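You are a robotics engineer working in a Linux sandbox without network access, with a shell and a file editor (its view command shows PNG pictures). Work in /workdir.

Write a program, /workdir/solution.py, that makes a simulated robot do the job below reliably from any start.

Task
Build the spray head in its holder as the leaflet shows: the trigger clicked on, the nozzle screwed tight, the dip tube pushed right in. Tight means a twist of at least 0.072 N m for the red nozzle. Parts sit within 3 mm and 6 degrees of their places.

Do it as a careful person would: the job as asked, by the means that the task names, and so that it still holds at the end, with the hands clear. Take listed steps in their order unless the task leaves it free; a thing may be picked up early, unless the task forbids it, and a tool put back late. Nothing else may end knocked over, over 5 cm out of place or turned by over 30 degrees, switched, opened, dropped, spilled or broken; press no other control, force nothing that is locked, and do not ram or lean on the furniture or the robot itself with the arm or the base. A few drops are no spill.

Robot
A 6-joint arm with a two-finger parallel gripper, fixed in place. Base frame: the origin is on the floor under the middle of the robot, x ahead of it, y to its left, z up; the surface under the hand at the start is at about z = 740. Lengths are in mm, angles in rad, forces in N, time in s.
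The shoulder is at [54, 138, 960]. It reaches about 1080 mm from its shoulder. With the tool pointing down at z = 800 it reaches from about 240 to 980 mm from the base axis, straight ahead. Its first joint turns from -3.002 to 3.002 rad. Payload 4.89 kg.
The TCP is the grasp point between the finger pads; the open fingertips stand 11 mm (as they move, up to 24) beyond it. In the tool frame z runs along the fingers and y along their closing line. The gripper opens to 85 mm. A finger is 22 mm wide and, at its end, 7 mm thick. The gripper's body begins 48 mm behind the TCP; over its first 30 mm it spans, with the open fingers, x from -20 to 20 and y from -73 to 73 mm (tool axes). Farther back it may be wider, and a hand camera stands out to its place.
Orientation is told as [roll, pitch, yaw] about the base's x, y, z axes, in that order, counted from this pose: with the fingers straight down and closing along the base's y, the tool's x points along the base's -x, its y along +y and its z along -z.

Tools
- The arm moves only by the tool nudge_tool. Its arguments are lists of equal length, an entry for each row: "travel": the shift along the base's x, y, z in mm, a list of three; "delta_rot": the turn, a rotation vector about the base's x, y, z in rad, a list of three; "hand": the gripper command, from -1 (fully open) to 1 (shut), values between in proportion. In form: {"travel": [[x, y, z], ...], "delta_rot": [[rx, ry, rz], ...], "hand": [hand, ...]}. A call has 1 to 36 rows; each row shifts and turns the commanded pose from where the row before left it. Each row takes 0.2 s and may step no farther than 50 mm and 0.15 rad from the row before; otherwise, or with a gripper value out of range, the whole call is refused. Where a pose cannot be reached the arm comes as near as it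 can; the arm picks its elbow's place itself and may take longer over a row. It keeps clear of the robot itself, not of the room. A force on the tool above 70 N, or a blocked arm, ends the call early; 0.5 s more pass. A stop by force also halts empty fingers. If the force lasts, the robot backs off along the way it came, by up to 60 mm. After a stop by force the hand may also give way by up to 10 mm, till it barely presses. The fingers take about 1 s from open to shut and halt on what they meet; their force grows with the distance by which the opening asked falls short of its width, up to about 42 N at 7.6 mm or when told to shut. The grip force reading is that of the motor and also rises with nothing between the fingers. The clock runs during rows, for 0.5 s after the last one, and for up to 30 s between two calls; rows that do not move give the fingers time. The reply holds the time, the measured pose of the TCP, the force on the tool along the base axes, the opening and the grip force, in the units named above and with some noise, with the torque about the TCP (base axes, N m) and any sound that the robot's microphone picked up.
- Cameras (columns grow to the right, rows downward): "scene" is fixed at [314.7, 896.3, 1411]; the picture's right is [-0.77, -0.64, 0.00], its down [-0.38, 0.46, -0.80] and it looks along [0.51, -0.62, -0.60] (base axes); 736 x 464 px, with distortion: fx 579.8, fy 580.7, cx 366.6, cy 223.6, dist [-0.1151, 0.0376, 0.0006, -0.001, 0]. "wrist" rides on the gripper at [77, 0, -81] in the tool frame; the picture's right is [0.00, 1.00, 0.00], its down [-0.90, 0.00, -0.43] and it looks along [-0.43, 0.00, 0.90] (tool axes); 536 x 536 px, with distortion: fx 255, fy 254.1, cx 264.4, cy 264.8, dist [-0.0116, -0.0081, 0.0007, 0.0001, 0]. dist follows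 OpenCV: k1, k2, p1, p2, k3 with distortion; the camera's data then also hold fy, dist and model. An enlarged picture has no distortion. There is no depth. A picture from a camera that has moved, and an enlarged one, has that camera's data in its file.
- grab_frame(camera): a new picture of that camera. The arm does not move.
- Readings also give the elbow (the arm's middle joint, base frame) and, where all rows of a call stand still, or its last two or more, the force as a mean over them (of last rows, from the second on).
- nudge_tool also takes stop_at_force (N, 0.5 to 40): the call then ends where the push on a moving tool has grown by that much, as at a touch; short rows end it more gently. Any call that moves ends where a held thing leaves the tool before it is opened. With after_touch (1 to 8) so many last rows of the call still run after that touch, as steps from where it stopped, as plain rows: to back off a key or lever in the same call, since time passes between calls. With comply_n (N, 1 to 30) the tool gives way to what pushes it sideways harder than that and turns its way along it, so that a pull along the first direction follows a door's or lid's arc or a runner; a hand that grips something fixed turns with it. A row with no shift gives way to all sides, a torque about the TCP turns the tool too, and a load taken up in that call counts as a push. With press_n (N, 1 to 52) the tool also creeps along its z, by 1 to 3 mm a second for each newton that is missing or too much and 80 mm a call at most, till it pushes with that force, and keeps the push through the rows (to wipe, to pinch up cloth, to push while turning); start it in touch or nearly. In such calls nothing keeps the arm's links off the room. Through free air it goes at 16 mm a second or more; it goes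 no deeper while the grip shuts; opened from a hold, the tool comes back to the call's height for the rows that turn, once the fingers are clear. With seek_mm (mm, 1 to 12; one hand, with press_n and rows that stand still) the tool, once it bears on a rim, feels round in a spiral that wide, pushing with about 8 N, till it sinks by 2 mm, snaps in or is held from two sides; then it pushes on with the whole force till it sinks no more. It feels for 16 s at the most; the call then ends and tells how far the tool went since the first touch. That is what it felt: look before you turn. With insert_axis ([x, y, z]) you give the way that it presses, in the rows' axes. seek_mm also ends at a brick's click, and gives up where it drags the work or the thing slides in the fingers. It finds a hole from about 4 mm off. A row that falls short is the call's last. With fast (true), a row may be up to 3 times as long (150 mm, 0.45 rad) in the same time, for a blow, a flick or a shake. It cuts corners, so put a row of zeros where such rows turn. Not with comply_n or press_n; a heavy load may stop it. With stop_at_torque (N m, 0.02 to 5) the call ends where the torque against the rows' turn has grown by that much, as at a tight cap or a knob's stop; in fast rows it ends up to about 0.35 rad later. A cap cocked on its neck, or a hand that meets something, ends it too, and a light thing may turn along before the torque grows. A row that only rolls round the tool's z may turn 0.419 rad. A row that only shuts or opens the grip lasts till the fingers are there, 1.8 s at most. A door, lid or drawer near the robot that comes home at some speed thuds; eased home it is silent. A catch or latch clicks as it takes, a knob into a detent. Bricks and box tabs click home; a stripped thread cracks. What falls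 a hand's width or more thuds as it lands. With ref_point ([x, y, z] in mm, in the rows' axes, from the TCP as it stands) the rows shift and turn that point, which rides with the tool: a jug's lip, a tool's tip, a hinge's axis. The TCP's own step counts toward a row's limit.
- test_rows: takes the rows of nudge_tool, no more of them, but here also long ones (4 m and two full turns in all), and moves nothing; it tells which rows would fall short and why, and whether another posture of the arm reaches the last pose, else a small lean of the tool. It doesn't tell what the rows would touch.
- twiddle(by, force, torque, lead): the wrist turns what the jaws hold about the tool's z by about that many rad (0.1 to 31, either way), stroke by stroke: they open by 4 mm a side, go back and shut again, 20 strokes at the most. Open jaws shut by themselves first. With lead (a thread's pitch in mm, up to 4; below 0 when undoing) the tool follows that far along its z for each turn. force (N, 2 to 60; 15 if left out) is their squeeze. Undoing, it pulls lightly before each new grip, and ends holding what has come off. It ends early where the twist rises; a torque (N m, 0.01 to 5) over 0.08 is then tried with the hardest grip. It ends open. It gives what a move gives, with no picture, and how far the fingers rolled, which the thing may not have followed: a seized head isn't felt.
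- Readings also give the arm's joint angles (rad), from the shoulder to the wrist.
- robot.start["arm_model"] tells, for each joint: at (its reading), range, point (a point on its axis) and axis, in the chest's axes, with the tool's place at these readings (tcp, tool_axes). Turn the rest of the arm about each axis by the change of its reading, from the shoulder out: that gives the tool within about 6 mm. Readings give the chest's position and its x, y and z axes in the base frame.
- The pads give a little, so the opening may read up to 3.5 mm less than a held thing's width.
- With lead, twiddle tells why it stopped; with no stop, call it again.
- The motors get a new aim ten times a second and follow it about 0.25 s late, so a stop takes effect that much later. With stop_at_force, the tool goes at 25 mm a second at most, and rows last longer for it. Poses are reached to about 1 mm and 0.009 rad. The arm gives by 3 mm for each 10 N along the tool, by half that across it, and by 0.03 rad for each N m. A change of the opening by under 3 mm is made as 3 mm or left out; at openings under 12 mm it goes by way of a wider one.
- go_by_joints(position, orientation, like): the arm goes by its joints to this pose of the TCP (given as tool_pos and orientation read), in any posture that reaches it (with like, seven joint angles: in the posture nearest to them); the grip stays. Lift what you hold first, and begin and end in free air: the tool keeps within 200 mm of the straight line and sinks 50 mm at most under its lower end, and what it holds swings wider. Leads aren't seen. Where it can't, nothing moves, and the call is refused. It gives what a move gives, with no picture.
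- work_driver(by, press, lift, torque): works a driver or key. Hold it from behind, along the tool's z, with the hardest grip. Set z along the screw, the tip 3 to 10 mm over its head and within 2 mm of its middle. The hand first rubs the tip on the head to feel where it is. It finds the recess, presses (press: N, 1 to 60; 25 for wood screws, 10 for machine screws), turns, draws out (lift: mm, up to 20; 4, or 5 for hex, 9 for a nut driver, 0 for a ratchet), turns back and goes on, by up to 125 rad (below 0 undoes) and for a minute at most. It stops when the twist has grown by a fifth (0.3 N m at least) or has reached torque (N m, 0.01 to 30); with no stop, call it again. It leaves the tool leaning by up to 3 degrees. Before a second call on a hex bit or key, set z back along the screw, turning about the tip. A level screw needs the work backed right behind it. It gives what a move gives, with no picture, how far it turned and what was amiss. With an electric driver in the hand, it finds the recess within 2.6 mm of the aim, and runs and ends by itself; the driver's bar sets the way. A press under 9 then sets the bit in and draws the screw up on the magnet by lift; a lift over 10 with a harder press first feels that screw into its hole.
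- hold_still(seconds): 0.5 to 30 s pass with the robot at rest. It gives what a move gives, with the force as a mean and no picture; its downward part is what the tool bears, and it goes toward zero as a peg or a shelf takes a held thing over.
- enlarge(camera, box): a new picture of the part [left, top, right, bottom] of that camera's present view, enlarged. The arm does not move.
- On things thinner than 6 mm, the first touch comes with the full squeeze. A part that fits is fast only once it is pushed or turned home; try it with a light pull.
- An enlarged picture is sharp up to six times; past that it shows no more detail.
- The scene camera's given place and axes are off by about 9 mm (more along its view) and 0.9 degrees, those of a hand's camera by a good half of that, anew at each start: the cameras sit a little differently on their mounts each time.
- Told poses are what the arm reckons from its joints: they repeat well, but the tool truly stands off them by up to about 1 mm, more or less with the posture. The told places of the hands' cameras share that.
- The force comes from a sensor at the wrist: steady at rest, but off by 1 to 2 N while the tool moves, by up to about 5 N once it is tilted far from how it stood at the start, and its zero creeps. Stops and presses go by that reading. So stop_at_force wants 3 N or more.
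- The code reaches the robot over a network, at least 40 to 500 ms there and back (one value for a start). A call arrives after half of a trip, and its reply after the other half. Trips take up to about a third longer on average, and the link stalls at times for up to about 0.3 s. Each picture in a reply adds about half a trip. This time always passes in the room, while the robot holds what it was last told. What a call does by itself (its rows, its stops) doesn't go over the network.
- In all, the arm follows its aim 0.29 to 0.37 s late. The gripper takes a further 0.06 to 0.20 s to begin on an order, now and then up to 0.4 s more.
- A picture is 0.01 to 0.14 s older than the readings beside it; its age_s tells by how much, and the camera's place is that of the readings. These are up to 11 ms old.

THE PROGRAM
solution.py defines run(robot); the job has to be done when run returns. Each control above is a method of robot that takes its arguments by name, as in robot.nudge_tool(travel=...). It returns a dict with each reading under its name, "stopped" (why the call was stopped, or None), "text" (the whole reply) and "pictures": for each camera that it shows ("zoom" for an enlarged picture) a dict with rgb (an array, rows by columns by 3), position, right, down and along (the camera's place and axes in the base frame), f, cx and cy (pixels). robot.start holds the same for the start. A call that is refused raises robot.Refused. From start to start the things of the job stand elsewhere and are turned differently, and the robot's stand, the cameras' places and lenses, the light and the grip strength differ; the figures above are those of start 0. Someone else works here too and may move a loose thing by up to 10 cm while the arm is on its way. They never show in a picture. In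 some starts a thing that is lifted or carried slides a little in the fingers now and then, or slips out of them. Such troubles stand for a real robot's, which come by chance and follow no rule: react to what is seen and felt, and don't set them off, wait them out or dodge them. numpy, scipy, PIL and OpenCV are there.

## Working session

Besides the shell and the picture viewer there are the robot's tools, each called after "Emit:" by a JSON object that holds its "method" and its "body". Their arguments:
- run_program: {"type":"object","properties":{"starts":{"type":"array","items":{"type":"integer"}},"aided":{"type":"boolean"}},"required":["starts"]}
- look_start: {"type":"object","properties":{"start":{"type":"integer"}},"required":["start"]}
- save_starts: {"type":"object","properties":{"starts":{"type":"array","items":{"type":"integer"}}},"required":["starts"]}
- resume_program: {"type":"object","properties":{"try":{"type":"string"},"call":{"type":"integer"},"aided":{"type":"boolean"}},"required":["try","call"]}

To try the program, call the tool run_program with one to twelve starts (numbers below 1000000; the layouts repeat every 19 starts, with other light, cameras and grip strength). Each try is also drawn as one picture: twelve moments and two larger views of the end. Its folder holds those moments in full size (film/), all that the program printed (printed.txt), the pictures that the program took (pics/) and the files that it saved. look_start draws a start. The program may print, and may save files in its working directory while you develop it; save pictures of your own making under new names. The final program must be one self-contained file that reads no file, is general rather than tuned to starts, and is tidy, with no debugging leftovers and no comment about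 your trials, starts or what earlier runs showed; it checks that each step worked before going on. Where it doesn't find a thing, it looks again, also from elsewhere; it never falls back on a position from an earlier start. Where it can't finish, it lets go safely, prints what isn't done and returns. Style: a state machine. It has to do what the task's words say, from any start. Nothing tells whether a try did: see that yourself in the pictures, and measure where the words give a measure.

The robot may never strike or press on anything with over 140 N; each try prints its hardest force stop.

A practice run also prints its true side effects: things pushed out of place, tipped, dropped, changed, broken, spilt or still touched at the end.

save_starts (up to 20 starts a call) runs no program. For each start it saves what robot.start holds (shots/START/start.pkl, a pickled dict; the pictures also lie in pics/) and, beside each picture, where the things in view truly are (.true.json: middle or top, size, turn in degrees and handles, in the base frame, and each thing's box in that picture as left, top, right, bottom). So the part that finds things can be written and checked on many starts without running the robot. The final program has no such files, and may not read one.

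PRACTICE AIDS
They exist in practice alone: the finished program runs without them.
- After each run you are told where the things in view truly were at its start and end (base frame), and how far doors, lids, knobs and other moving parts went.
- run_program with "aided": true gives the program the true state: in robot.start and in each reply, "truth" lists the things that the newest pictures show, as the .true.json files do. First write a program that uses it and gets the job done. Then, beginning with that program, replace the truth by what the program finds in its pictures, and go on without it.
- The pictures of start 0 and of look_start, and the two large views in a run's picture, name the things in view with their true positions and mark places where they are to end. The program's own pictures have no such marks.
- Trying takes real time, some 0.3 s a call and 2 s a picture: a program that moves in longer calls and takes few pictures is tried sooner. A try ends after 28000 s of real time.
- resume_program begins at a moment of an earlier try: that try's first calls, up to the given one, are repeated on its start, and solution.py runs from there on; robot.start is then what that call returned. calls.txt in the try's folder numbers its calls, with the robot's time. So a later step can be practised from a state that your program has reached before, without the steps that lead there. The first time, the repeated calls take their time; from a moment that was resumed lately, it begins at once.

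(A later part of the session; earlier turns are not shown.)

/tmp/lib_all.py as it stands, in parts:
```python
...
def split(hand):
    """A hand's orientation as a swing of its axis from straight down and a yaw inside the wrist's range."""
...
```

View /tmp/a.png

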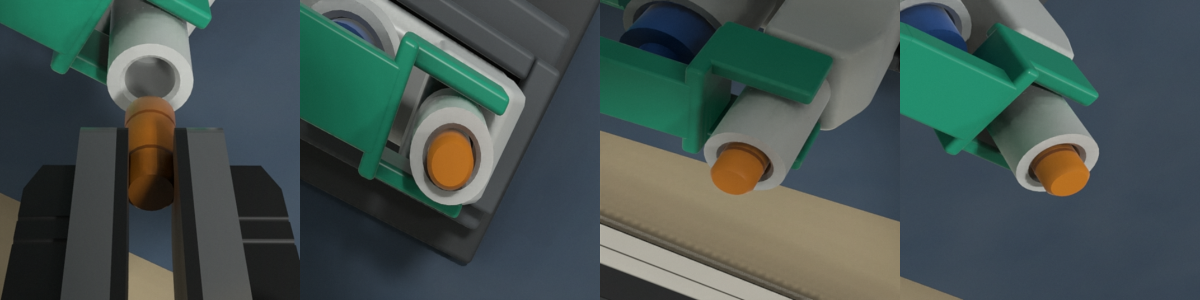

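Emit:
{"method": "run_program", "body": {"starts": [295,296,297,298,299,300,301,302,303,304,305,306]}}

```text
start 295: the program ran to its end; ended at 649 s after 337 calls; force stops 0; side effects: none; picture: runs/053_start295/film.png
truly, at the start (base frame, mm): spray head holder middle [534.0, 311.0, 772.0], turned -18.0 degrees; pump body middle [663.0, 537.0, 785.0], turned -54.0 degrees; steel spring middle [438.0, 71.0, 756.0], turned -47.0 degrees; blue piston middle [681.0, 93.0, 761.0], turned -52.0 degrees; orange swirl pin middle [563.0, 175.0, 759.0], turned -161.0 degrees; white dip tube middle [466.0, 139.0, 752.0], turned 147.0 degrees; green trigger middle [495.0, 513.0, 765.0], turned -90.0 degrees; red nozzle middle [697.0, -20.0, 750.0], turned -141.0 degrees; blue work board middle [570.0, 320.0, 755.0], turned -90.0 degrees
truly, at the end (base frame, mm): spray head holder middle [534.0, 311.0, 772.0], turned -18.0 degrees; pump body middle [484.0, 328.0, 809.0], turned -18.0 degrees; blue piston middle [483.0, 328.0, 819.0], turned -60.0 degrees; white dip tube middle [581.0, 296.0, 789.0], turned -18.0 degrees; green trigger middle [491.0, 325.0, 834.0], turned -18.0 degrees; red nozzle middle [461.0, 335.0, 844.0], turned -91.0 degrees; blue work board middle [570.0, 320.0, 755.0], turned -90.0 degrees; leaflet middle [873.0, 413.0, 873.0], turned -90.0 degrees
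done: the spray head is built

start 296: the program ran to its end; ended at 842 s after 384 calls; force stops 0; side effects: none; picture: runs/053_start296/film.png
truly, at the start (base frame, mm): spray head holder middle [637.0, 264.0, 772.0], turned -106.0 degrees; pump body middle [717.0, 513.0, 785.0], turned 84.0 degrees; steel spring middle [595.0, 17.0, 756.0], turned -142.0 degrees; blue piston middle [589.0, 119.0, 761.0], turned -30.0 degrees; orange swirl pin middle [665.0, 54.0, 759.0], turned -133.0 degrees; white dip tube middle [496.0, 163.0, 754.0], turned -109.0 degrees; green trigger middle [576.0, 440.0, 757.0], turned -53.0 degrees; red nozzle middle [763.0, -8.0, 750.0], turned -89.0 degrees; blue work board middle [612.0, 272.0, 755.0], turned -91.0 degrees
truly, at the end (base frame, mm): spray head holder middle [638.0, 264.0, 772.0], turned -106.0 degrees; pump body middle [652.0, 315.0, 809.0], turned -105.0 degrees; blue piston middle [652.0, 316.0, 819.0], turned 32.0 degrees; white dip tube middle [625.0, 217.0, 789.0], turned -106.0 degrees; green trigger middle [650.0, 308.0, 834.0], turned -106.0 degrees; red nozzle middle [659.0, 339.0, 844.0], turned 174.0 degrees; blue work board middle [612.0, 272.0, 755.0], turned -91.0 degrees; leaflet middle [933.0, 263.0, 873.0], turned -82.0 degrees
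setback: the trigger is not home
done: the spray head is built

start 297: the program ran to its end; ended at 864 s after 420 calls; force stops 0; side effects: none; picture: runs/053_start297/film.png
truly, at the start (base frame, mm): spray head holder middle [711.0, 327.0, 772.0], turned 27.0 degrees; pump body middle [747.0, 625.0, 785.0], turned 166.0 degrees; steel spring middle [614.0, 45.0, 756.0], turned -40.0 degrees; blue piston middle [586.0, 185.0, 761.0], turned 16.0 degrees; orange swirl pin middle [831.0, 162.0, 759.0], turned 61.0 degrees; white dip tube middle [610.0, 130.0, 753.0], turned 8.0 degrees; green trigger middle [645.0, 513.0, 765.0], turned -90.0 degrees; red nozzle middle [880.0, 18.0, 750.0], turned 91.0 degrees; blue work board middle [720.0, 320.0, 755.0], turned -90.0 degrees
truly, at the end (base frame, mm): spray head holder middle [710.0, 327.0, 772.0], turned 27.0 degrees; pump body middle [664.0, 303.0, 809.0], turned 27.0 degrees; blue piston middle [663.0, 302.0, 819.0], turned 44.0 degrees; white dip tube middle [754.0, 349.0, 789.0], turned 28.0 degrees; green trigger middle [671.0, 306.0, 834.0], turned 27.0 degrees; red nozzle middle [642.0, 291.0, 844.0], turned 1.0 degrees; blue work board middle [720.0, 320.0, 755.0], turned -90.0 degrees; leaflet middle [1026.0, 322.0, 873.0], turned -88.0 degrees
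setback: the part has left the fingers
setback: the part has left the fingers
done: the spray head is built

start 298: the program ran to its end; ended at 575 s after 289 calls; force stops 0; side effects: none; picture: runs/053_start298/film.png
truly, at the start (base frame, mm): spray head holder middle [576.0, 338.0, 772.0], turned -95.0 degrees; pump body middle [638.0, 666.0, 785.0], turned 0.0 degrees; steel spring middle [482.0, 95.0, 756.0], turned 60.0 degrees; blue piston middle [652.0, 267.0, 761.0], turned -104.0 degrees; orange swirl pin middle [530.0, 149.0, 759.0], turned -135.0 degrees; white dip tube middle [443.0, 327.0, 753.0], turned -79.0 degrees; green trigger middle [506.0, 594.0, 757.0], turned 129.0 degrees; red nozzle middle [637.0, 95.0, 760.0], turned 48.0 degrees; blue work board middle [570.0, 370.0, 755.0], turned -90.0 degrees
truly, at the end (base frame, mm): spray head holder middle [577.0, 338.0, 772.0], turned -95.0 degrees; pump body middle [582.0, 391.0, 809.0], turned -94.0 degrees; white dip tube middle [573.0, 290.0, 789.0], turned -95.0 degrees; green trigger middle [581.0, 383.0, 834.0], turned -94.0 degrees; red nozzle middle [583.0, 415.0, 844.0], turned 44.0 degrees; blue work board middle [570.0, 370.0, 755.0], turned -90.0 degrees; leaflet middle [845.0, 457.0, 873.0], turned -89.0 degrees
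done: the spray head is built

start 299: the program ran to its end; ended at 955 s after 475 calls; force stops 0; side effects: none; picture: runs/053_start299/film.png
truly, at the start (base frame, mm): spray head holder middle [672.0, 399.0, 772.0], turned -60.0 degrees; pump body middle [829.0, 559.0, 785.0], turned -37.0 degrees; steel spring middle [863.0, 92.0, 747.0], turned -85.0 degrees; blue piston middle [872.0, 341.0, 747.0], turned 95.0 degrees; orange swirl pin middle [616.0, 140.0, 759.0], turned 170.0 degrees; white dip tube middle [614.0, 251.0, 753.0], turned -2.0 degrees; green trigger middle [641.0, 584.0, 757.0], turned 150.0 degrees; red nozzle middle [821.0, 98.0, 760.0], turned -132.0 degrees
truly, at the end (base frame, mm): spray head holder middle [672.0, 399.0, 772.0], turned -60.0 degrees; pump body middle [646.0, 445.0, 809.0], turned -59.0 degrees; blue piston middle [645.0, 445.0, 819.0], turned 23.0 degrees; white dip tube middle [697.0, 357.0, 789.0], turned -60.0 degrees; green trigger middle [649.0, 438.0, 834.0], turned -59.0 degrees; red nozzle middle [633.0, 466.0, 844.0], turned -128.0 degrees; blue work board middle [720.0, 370.0, 755.0], turned -90.0 degrees; leaflet middle [1034.0, 412.0, 873.0], turned -100.0 degrees
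setback: the piston has moved
setback: the part has left the fingers
done: the spray head is built

start 300: the program ran to its end; ended at 702 s after 325 calls; force stops 0; side effects: none; picture: runs/053_start300/film.png
truly, at the start (base frame, mm): spray head holder middle [638.0, 353.0, 772.0], turned -91.0 degrees; pump body middle [715.0, 501.0, 785.0], turned 173.0 degrees; steel spring middle [505.0, 106.0, 756.0], turned -100.0 degrees; blue piston middle [723.0, 231.0, 761.0], turned -24.0 degrees; orange swirl pin middle [491.0, 301.0, 759.0], turned 6.0 degrees; white dip tube middle [475.0, 204.0, 750.0], turned 76.0 degrees; green trigger middle [549.0, 557.0, 757.0], turned -165.0 degrees; red nozzle middle [738.0, 107.0, 760.0], turned 74.0 degrees; blue work board middle [618.0, 354.0, 755.0], turned -91.0 degrees
truly, at the end (base frame, mm): spray head holder middle [638.0, 354.0, 772.0], turned -91.0 degrees; pump body middle [638.0, 406.0, 809.0], turned -91.0 degrees; blue piston middle [638.0, 408.0, 819.0], turned 41.0 degrees; white dip tube middle [637.0, 305.0, 789.0], turned -91.0 degrees; green trigger middle [638.0, 399.0, 834.0], turned -91.0 degrees; red nozzle middle [639.0, 431.0, 844.0], turned 64.0 degrees; blue work board middle [618.0, 354.0, 755.0], turned -91.0 degrees; leaflet middle [907.0, 302.0, 873.0], turned -100.0 degrees
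done: the spray head is built

start 301: the program ran to its end; ended at 629 s after 345 calls; force stops 0; side effects: none; picture: runs/053_start301/film.png
truly, at the start (base frame, mm): spray head holder middle [628.0, 261.0, 772.0], turned 38.0 degrees; pump body middle [643.0, 516.0, 785.0], turned 120.0 degrees; steel spring middle [769.0, 16.0, 746.0], turned -95.0 degrees; blue piston middle [493.0, 187.0, 761.0], turned 160.0 degrees; orange swirl pin middle [627.0, 109.0, 759.0], turned -138.0 degrees; white dip tube middle [495.0, 72.0, 754.0], turned 98.0 degrees; green trigger middle [536.0, 436.0, 757.0], turned 6.0 degrees; red nozzle middle [715.0, 10.0, 760.0], turned -1.0 degrees; blue work board middle [623.0, 256.0, 755.0], turned -93.0 degrees; leaflet middle [924.0, 257.0, 873.0], turned -96.0 degrees
truly, at the end (base frame, mm): spray head holder middle [628.0, 261.0, 772.0], turned 38.0 degrees; pump body middle [587.0, 228.0, 809.0], turned 38.0 degrees; blue piston middle [586.0, 227.0, 819.0], turned 177.0 degrees; white dip tube middle [667.0, 291.0, 789.0], turned 38.0 degrees; green trigger middle [593.0, 233.0, 834.0], turned 38.0 degrees; red nozzle middle [567.0, 213.0, 844.0], turned -3.0 degrees; blue work board middle [623.0, 256.0, 755.0], turned -93.0 degrees; leaflet middle [924.0, 257.0, 873.0], turned -96.0 degrees
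done: the spray head is built

start 302: the program ran to its end; ended at 787 s after 406 calls; force stops 0; side effects: none; picture: runs/053_start302/film.png
truly, at the start (base frame, mm): spray head holder middle [740.0, 370.0, 772.0], turned -90.0 degrees; pump body middle [810.0, 650.0, 785.0], turned 76.0 degrees; steel spring middle [867.0, 322.0, 747.0], turned 105.0 degrees; blue piston middle [701.0, 168.0, 761.0], turned -13.0 degrees; orange swirl pin middle [645.0, 224.0, 759.0], turned 41.0 degrees; white dip tube middle [568.0, 195.0, 745.0], turned -91.0 degrees; green trigger middle [682.0, 533.0, 757.0], turned 65.0 degrees; red nozzle middle [841.0, 126.0, 760.0], turned -147.0 degrees; blue work board middle [720.0, 370.0, 755.0], turned -90.0 degrees
truly, at the end (base frame, mm): spray head holder middle [740.0, 370.0, 772.0], turned -90.0 degrees; pump body middle [740.0, 423.0, 809.0], turned -90.0 degrees; blue piston middle [741.0, 424.0, 819.0], turned 58.0 degrees; white dip tube middle [740.0, 322.0, 789.0], turned -90.0 degrees; green trigger middle [740.0, 415.0, 834.0], turned -90.0 degrees; red nozzle middle [740.0, 448.0, 844.0], turned -143.0 degrees; blue work board middle [720.0, 370.0, 755.0], turned -90.0 degrees; leaflet middle [1010.0, 340.0, 873.0], turned -96.0 degrees
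setback: the part has left the fingers
setback: the spring has moved
done: the spray head is built

start 303: the program ran to its end; ended at 850 s after 397 calls; force stops 0; side effects: none; picture: runs/053_start303/film.png
truly, at the start (base frame, mm): spray head holder middle [657.0, 324.0, 772.0], turned 85.0 degrees; pump body middle [732.0, 589.0, 785.0], turned -26.0 degrees; steel spring middle [550.0, 69.0, 756.0], turned -13.0 degrees; blue piston middle [460.0, 176.0, 747.0], turned -88.0 degrees; orange swirl pin middle [489.0, 237.0, 759.0], turned -39.0 degrees; white dip tube middle [537.0, 118.0, 754.0], turned 13.0 degrees; green trigger middle [537.0, 445.0, 757.0], turned -58.0 degrees; red nozzle middle [734.0, 77.0, 760.0], turned 145.0 degrees; blue work board middle [620.0, 320.0, 755.0], turned -90.0 degrees
truly, at the end (base frame, mm): spray head holder middle [657.0, 323.0, 772.0], turned 85.0 degrees; pump body middle [653.0, 271.0, 809.0], turned 85.0 degrees; blue piston middle [652.0, 270.0, 819.0], turned -19.0 degrees; white dip tube middle [661.0, 372.0, 789.0], turned 85.0 degrees; green trigger middle [653.0, 278.0, 834.0], turned 85.0 degrees; red nozzle middle [650.0, 246.0, 844.0], turned 123.0 degrees; leaflet middle [878.0, 270.0, 873.0], turned -89.0 degrees; blue work board middle [620.0, 320.0, 755.0], turned -90.0 degrees
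done: the spray head is built

start 304: the program ran to its end; ended at 614 s after 324 calls; force stops 0; side effects: none; picture: runs/053_start304/film.png
truly, at the start (base frame, mm): spray head holder middle [768.0, 337.0, 772.0], turned 44.0 degrees; pump body middle [829.0, 519.0, 785.0], turned -112.0 degrees; steel spring middle [850.0, 79.0, 756.0], turned 36.0 degrees; blue piston middle [605.0, 269.0, 761.0], turned -31.0 degrees; orange swirl pin middle [779.0, 202.0, 759.0], turned 38.0 degrees; white dip tube middle [679.0, 194.0, 757.0], turned -170.0 degrees; green trigger middle [705.0, 527.0, 757.0], turned 171.0 degrees; red nozzle middle [810.0, 110.0, 760.0], turned -90.0 degrees; blue work board middle [720.0, 370.0, 755.0], turned -90.0 degrees
truly, at the end (base frame, mm): spray head holder middle [767.0, 337.0, 772.0], turned 44.0 degrees; pump body middle [730.0, 300.0, 809.0], turned 44.0 degrees; blue piston middle [729.0, 300.0, 819.0], turned 3.0 degrees; white dip tube middle [802.0, 371.0, 789.0], turned 44.0 degrees; green trigger middle [735.0, 306.0, 834.0], turned 44.0 degrees; red nozzle middle [712.0, 283.0, 844.0], turned -126.0 degrees; blue work board middle [720.0, 370.0, 755.0], turned -90.0 degrees; leaflet middle [997.0, 462.0, 873.0], turned -93.0 degrees
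done: the spray head is built

start 305: the program ran to its end; ended at 661 s after 325 calls; force stops 0; side effects: none; picture: runs/053_start305/film.png
truly, at the start (base frame, mm): spray head holder middle [586.0, 299.0, 772.0], turned 125.0 degrees; pump body middle [741.0, 481.0, 785.0], turned 73.0 degrees; steel spring middle [636.0, -9.0, 756.0], turned 131.0 degrees; blue piston middle [742.0, 185.0, 761.0], turned -160.0 degrees; orange swirl pin middle [672.0, 77.0, 759.0], turned -151.0 degrees; white dip tube middle [539.0, 62.0, 762.0], turned 46.0 degrees; green trigger middle [572.0, 468.0, 757.0], turned -12.0 degrees; red nozzle middle [743.0, 1.0, 760.0], turned -143.0 degrees; blue work board middle [620.0, 270.0, 755.0], turned -90.0 degrees
truly, at the end (base frame, mm): spray head holder middle [587.0, 299.0, 772.0], turned 125.0 degrees; pump body middle [617.0, 256.0, 809.0], turned 125.0 degrees; blue piston middle [617.0, 255.0, 819.0], turned 149.0 degrees; white dip tube middle [558.0, 339.0, 789.0], turned 125.0 degrees; green trigger middle [613.0, 262.0, 834.0], turned 125.0 degrees; red nozzle middle [631.0, 236.0, 844.0], turned -151.0 degrees; blue work board middle [620.0, 270.0, 755.0], turned -90.0 degrees; leaflet middle [907.0, 234.0, 873.0], turned -84.0 degrees
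setback: the spring has moved
done: the spray head is built

start 306: the program ran to its end; ended at 698 s after 308 calls; force stops 0; side effects: none; picture: runs/053_start306/film.png
truly, at the start (base frame, mm): spray head holder middle [735.0, 361.0, 772.0], turned 93.0 degrees; pump body middle [815.0, 511.0, 785.0], turned 16.0 degrees; steel spring middle [666.0, 44.0, 756.0], turned 173.0 degrees; blue piston middle [844.0, 228.0, 761.0], turned -86.0 degrees; orange swirl pin middle [696.0, 94.0, 759.0], turned 144.0 degrees; white dip tube middle [585.0, 76.0, 752.0], turned 120.0 degrees; green trigger middle [689.0, 532.0, 757.0], turned -165.0 degrees; red nozzle middle [789.0, 52.0, 760.0], turned 165.0 degrees
truly, at the end (base frame, mm): spray head holder middle [735.0, 361.0, 772.0], turned 94.0 degrees; pump body middle [739.0, 308.0, 809.0], turned 94.0 degrees; blue piston middle [738.0, 307.0, 819.0], turned -17.0 degrees; white dip tube middle [732.0, 409.0, 789.0], turned 93.0 degrees; green trigger middle [738.0, 316.0, 834.0], turned 93.0 degrees; red nozzle middle [740.0, 283.0, 844.0], turned 154.0 degrees; blue work board middle [720.0, 320.0, 755.0], turned -90.0 degrees; leaflet middle [1031.0, 340.0, 873.0], turned -95.0 degrees
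done: the spray head is built
```

```bash
cd /workdir && md5sum solution.py && wc -l solution.py && grep -n -i -E "truth|open\(|pickle|imwrite|savez|\.save\(" solution.py; python3 -m py_compile solution.py && echo compiled; cat dev/hidden.py; python3 dev/hidden.py 053; ls -la /tmp/a.png; cat runs/053_start298/printed.txt | tail -40
```

```text
2f4291d4ad841d47c25f8a2d71f1217e  solution.py
1868 solution.py
compiled
import cv2,numpy as np,glob,os,sys
tiles=[]
for d in sorted(glob.glob(f'/workdir/runs/{sys.argv[1]}_*')):
    calls=[l.split()[3] for l in open(d+'/calls.txt') if len(l.split())>3]
    fs=sorted(glob.glob(d+'/pics/*_zoom.png'),key=lambda f:int(os.path.basename(f).split('_')[0]))
    en=[k for k,c in enumerate(calls) if c=='enlarge']; F=dict(zip(en[::-1],fs[::-1]))
    tw=calls.index('twiddle'); pin=F[max(k for k in F if k<tw)]
    # the line-up pictures come as two enlargements in a row; the piston's is the last one with blue in it and no trigger
    best=None
    for k in sorted(F):
        if k<tw and k-1 in F and k-2 not in F:
            h=cv2.cvtColor(cv2.imread(F[k-1]),cv2.COLOR_BGR2HSV)[200:340,200:340]
            blue=((abs(h[...,0].astype(int)-110)<10)&(h[...,1]>120)).mean()
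            g=cv2.cvtColor(cv2.imread(F[k]),cv2.COLOR_BGR2HSV); white=((g[...,1]<60)&(g[...,2]>70)).mean()
            if blue>0.5 and white>0.12 and best is None: best=F[k]
    t=[cv2.resize(cv2.imread(f),(260,260)) if f else np.zeros((260,260,3),np.uint8) for f in (best,pin)]
    t=np.hstack(t); cv2.putText(t,d[-3:],(5,20),0,0.7,(0,255,255),2); tiles.append(t)
cv2.imwrite('/tmp/a.png',np.vstack([np.hstack(tiles[k:k+3]) for k in range(0,12,3)]))
-rw-r--r-- 1 agent agent 2381852 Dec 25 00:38 /tmp/a.png
done: the spray head is built
```

View /tmp/a.png

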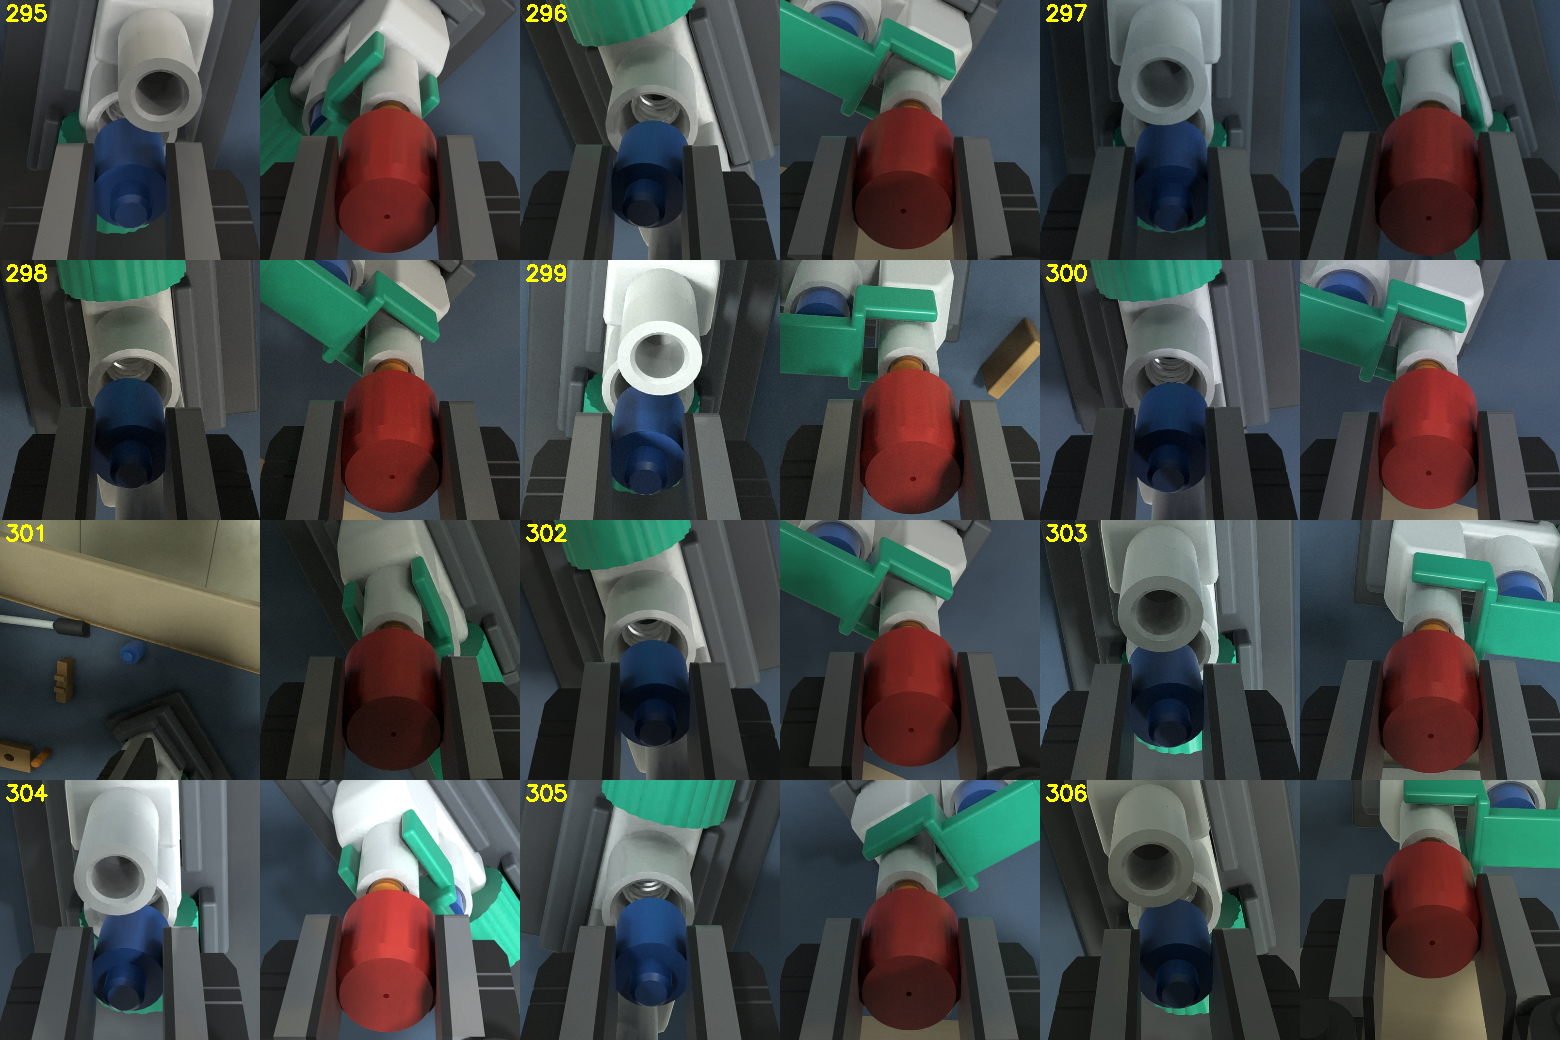

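View /workdir/runs/053_start298/film.png

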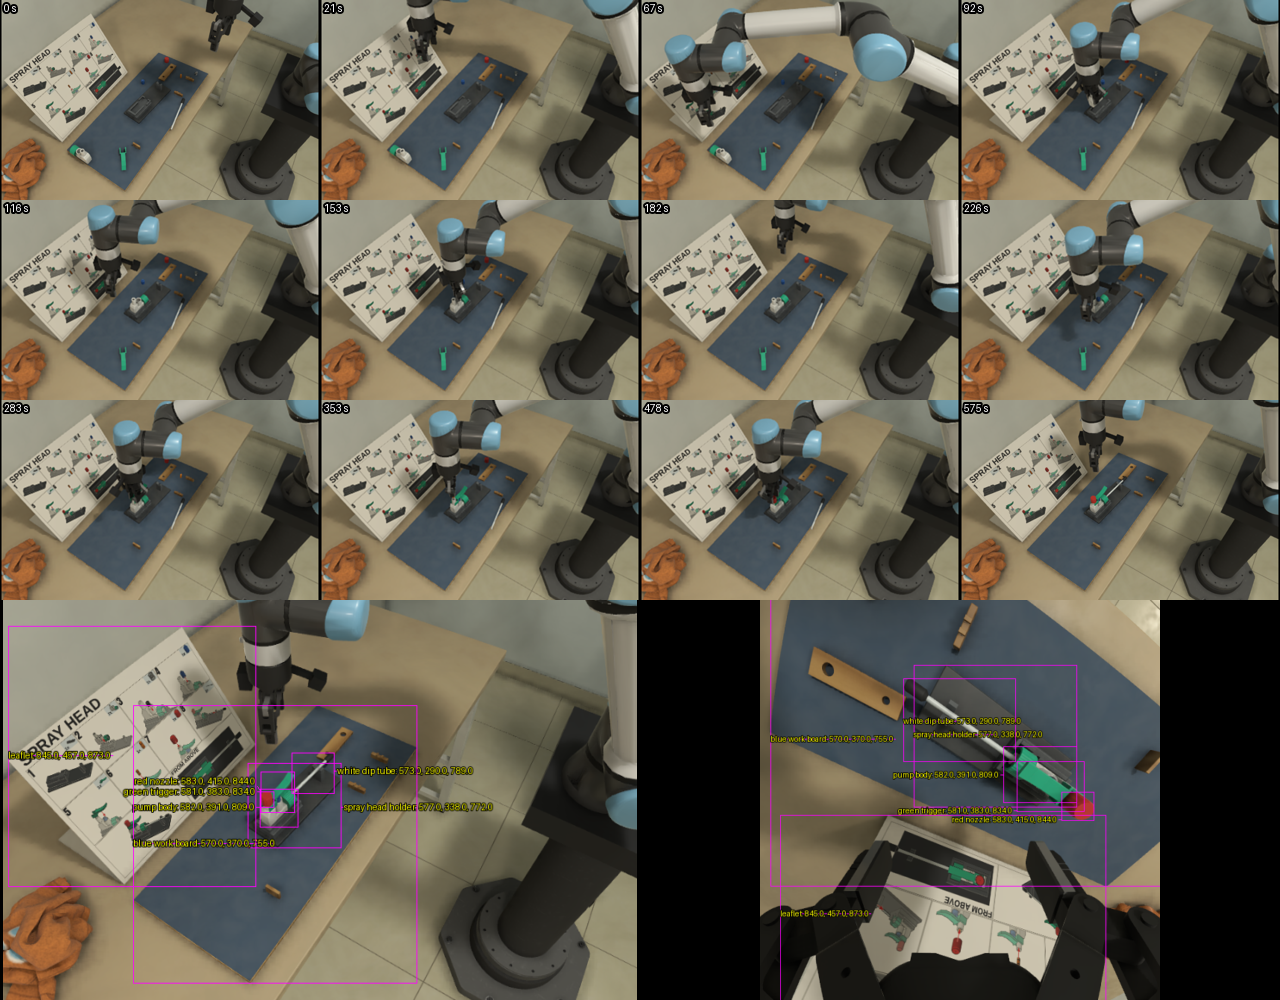

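```bash
cd /workdir && cat > /tmp/chk.py <<'E'
import cv2,numpy as np,glob,os
rows=[]
for s in (301,306,298):
    d=f'/workdir/runs/053_start{s}'
    calls=[l.split()[3] for l in open(d+'/calls.txt') if len(l.split())>3]
    fs=sorted(glob.glob(d+'/pics/*_zoom.png'),key=lambda f:int(os.path.basename(f).split('_')[0]))
    en=[k for k,c in enumerate(calls) if c=='enlarge']; F=dict(zip(en[::-1],fs[::-1]))
    tw=calls.index('twiddle'); ks=sorted(k for k in F if k<tw)[-12:]
    t=[]
    for k in ks:
        im=cv2.resize(cv2.imread(F[k]),(260,260)); im=(255*(im/255.)**0.7).astype(np.uint8)
        cv2.putText(im,f'{s}:{k}',(5,20),0,0.6,(0,255,255),2); t.append(im)
    rows+= [np.hstack(t[:6]),np.hstack(t[6:])]
cv2.imwrite('/tmp/b.png',np.vstack(rows))
E
python3 /tmp/chk.py
```

```text
(no output)
```

View /tmp/b.png

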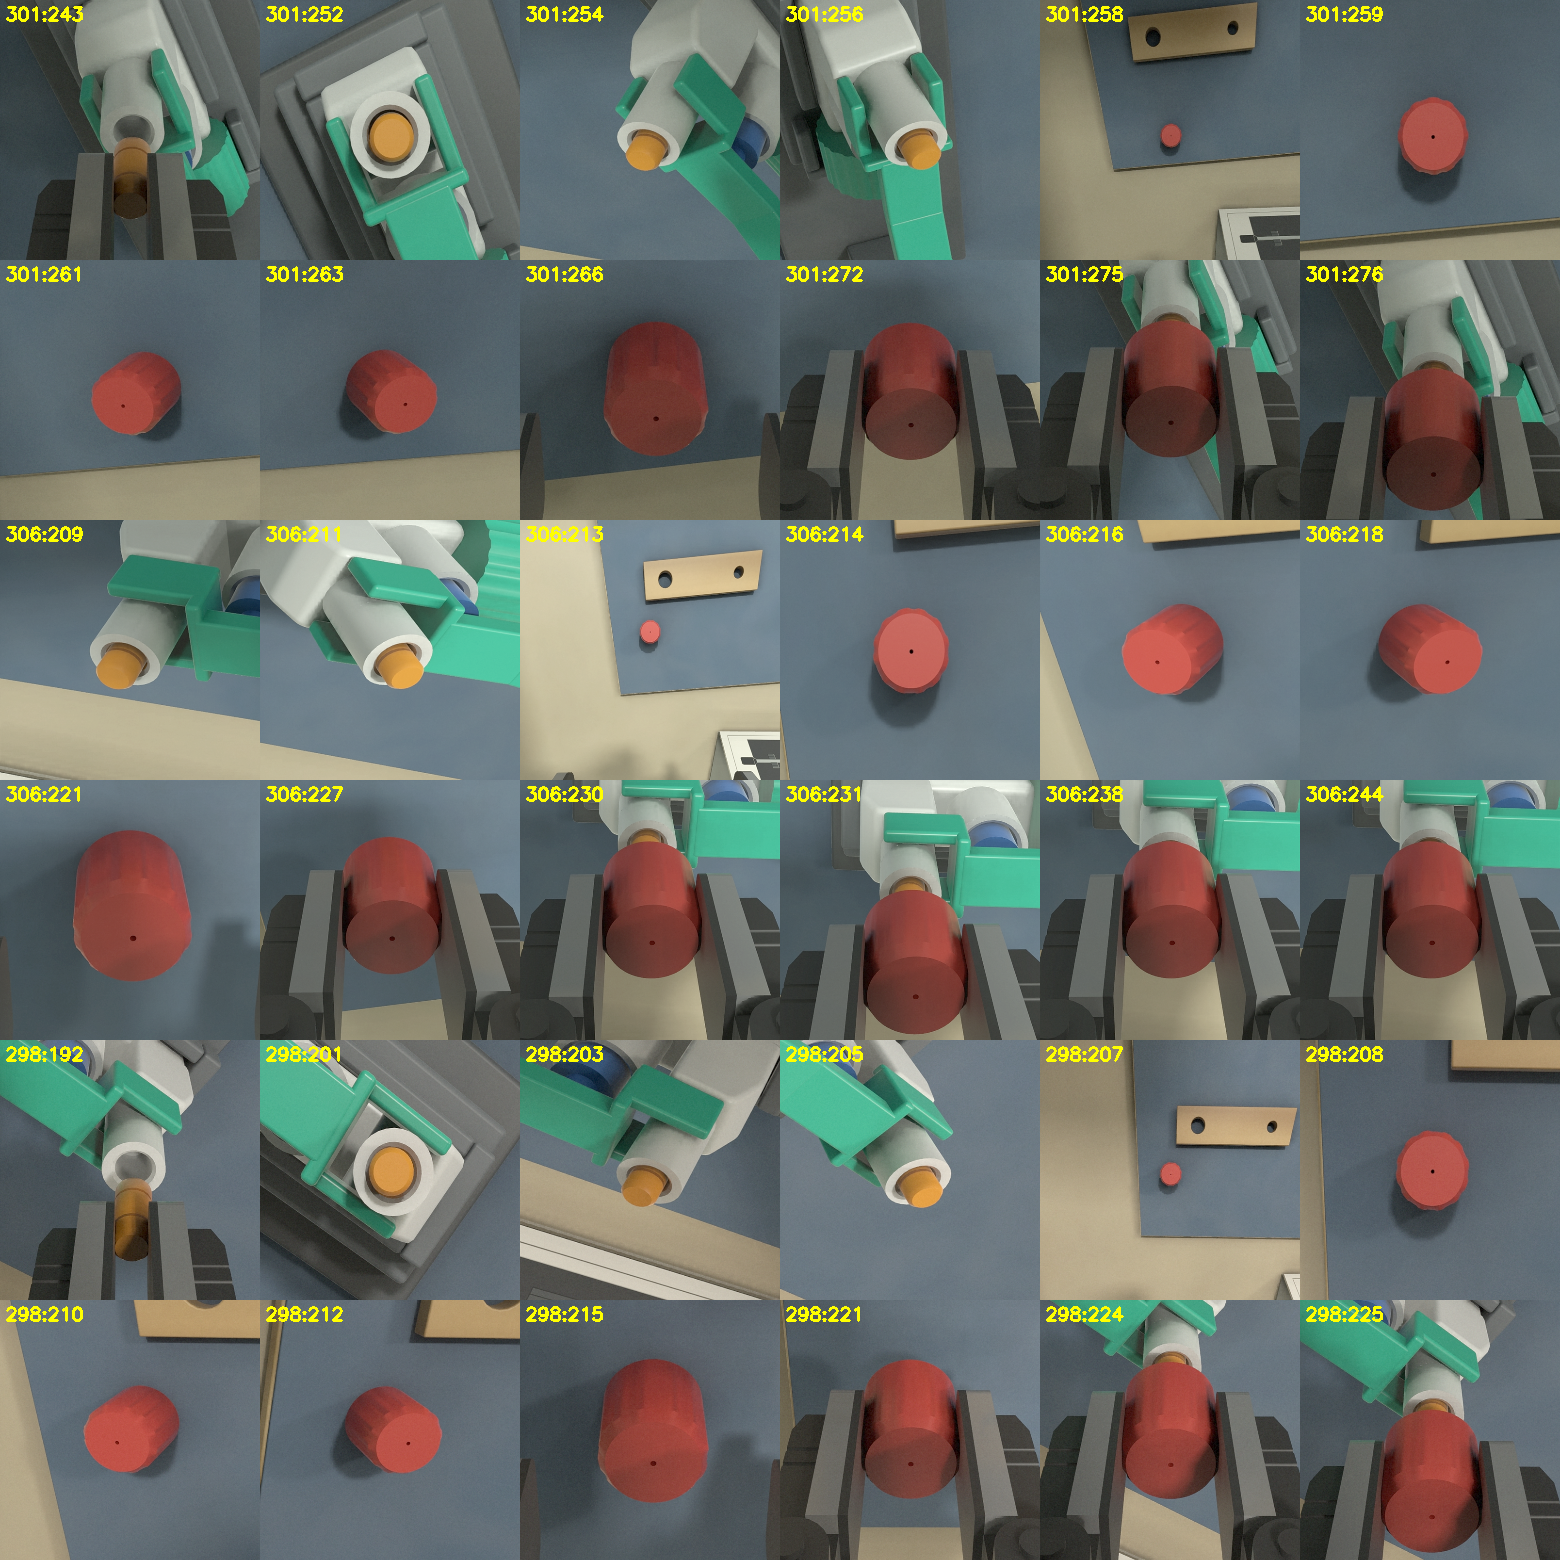

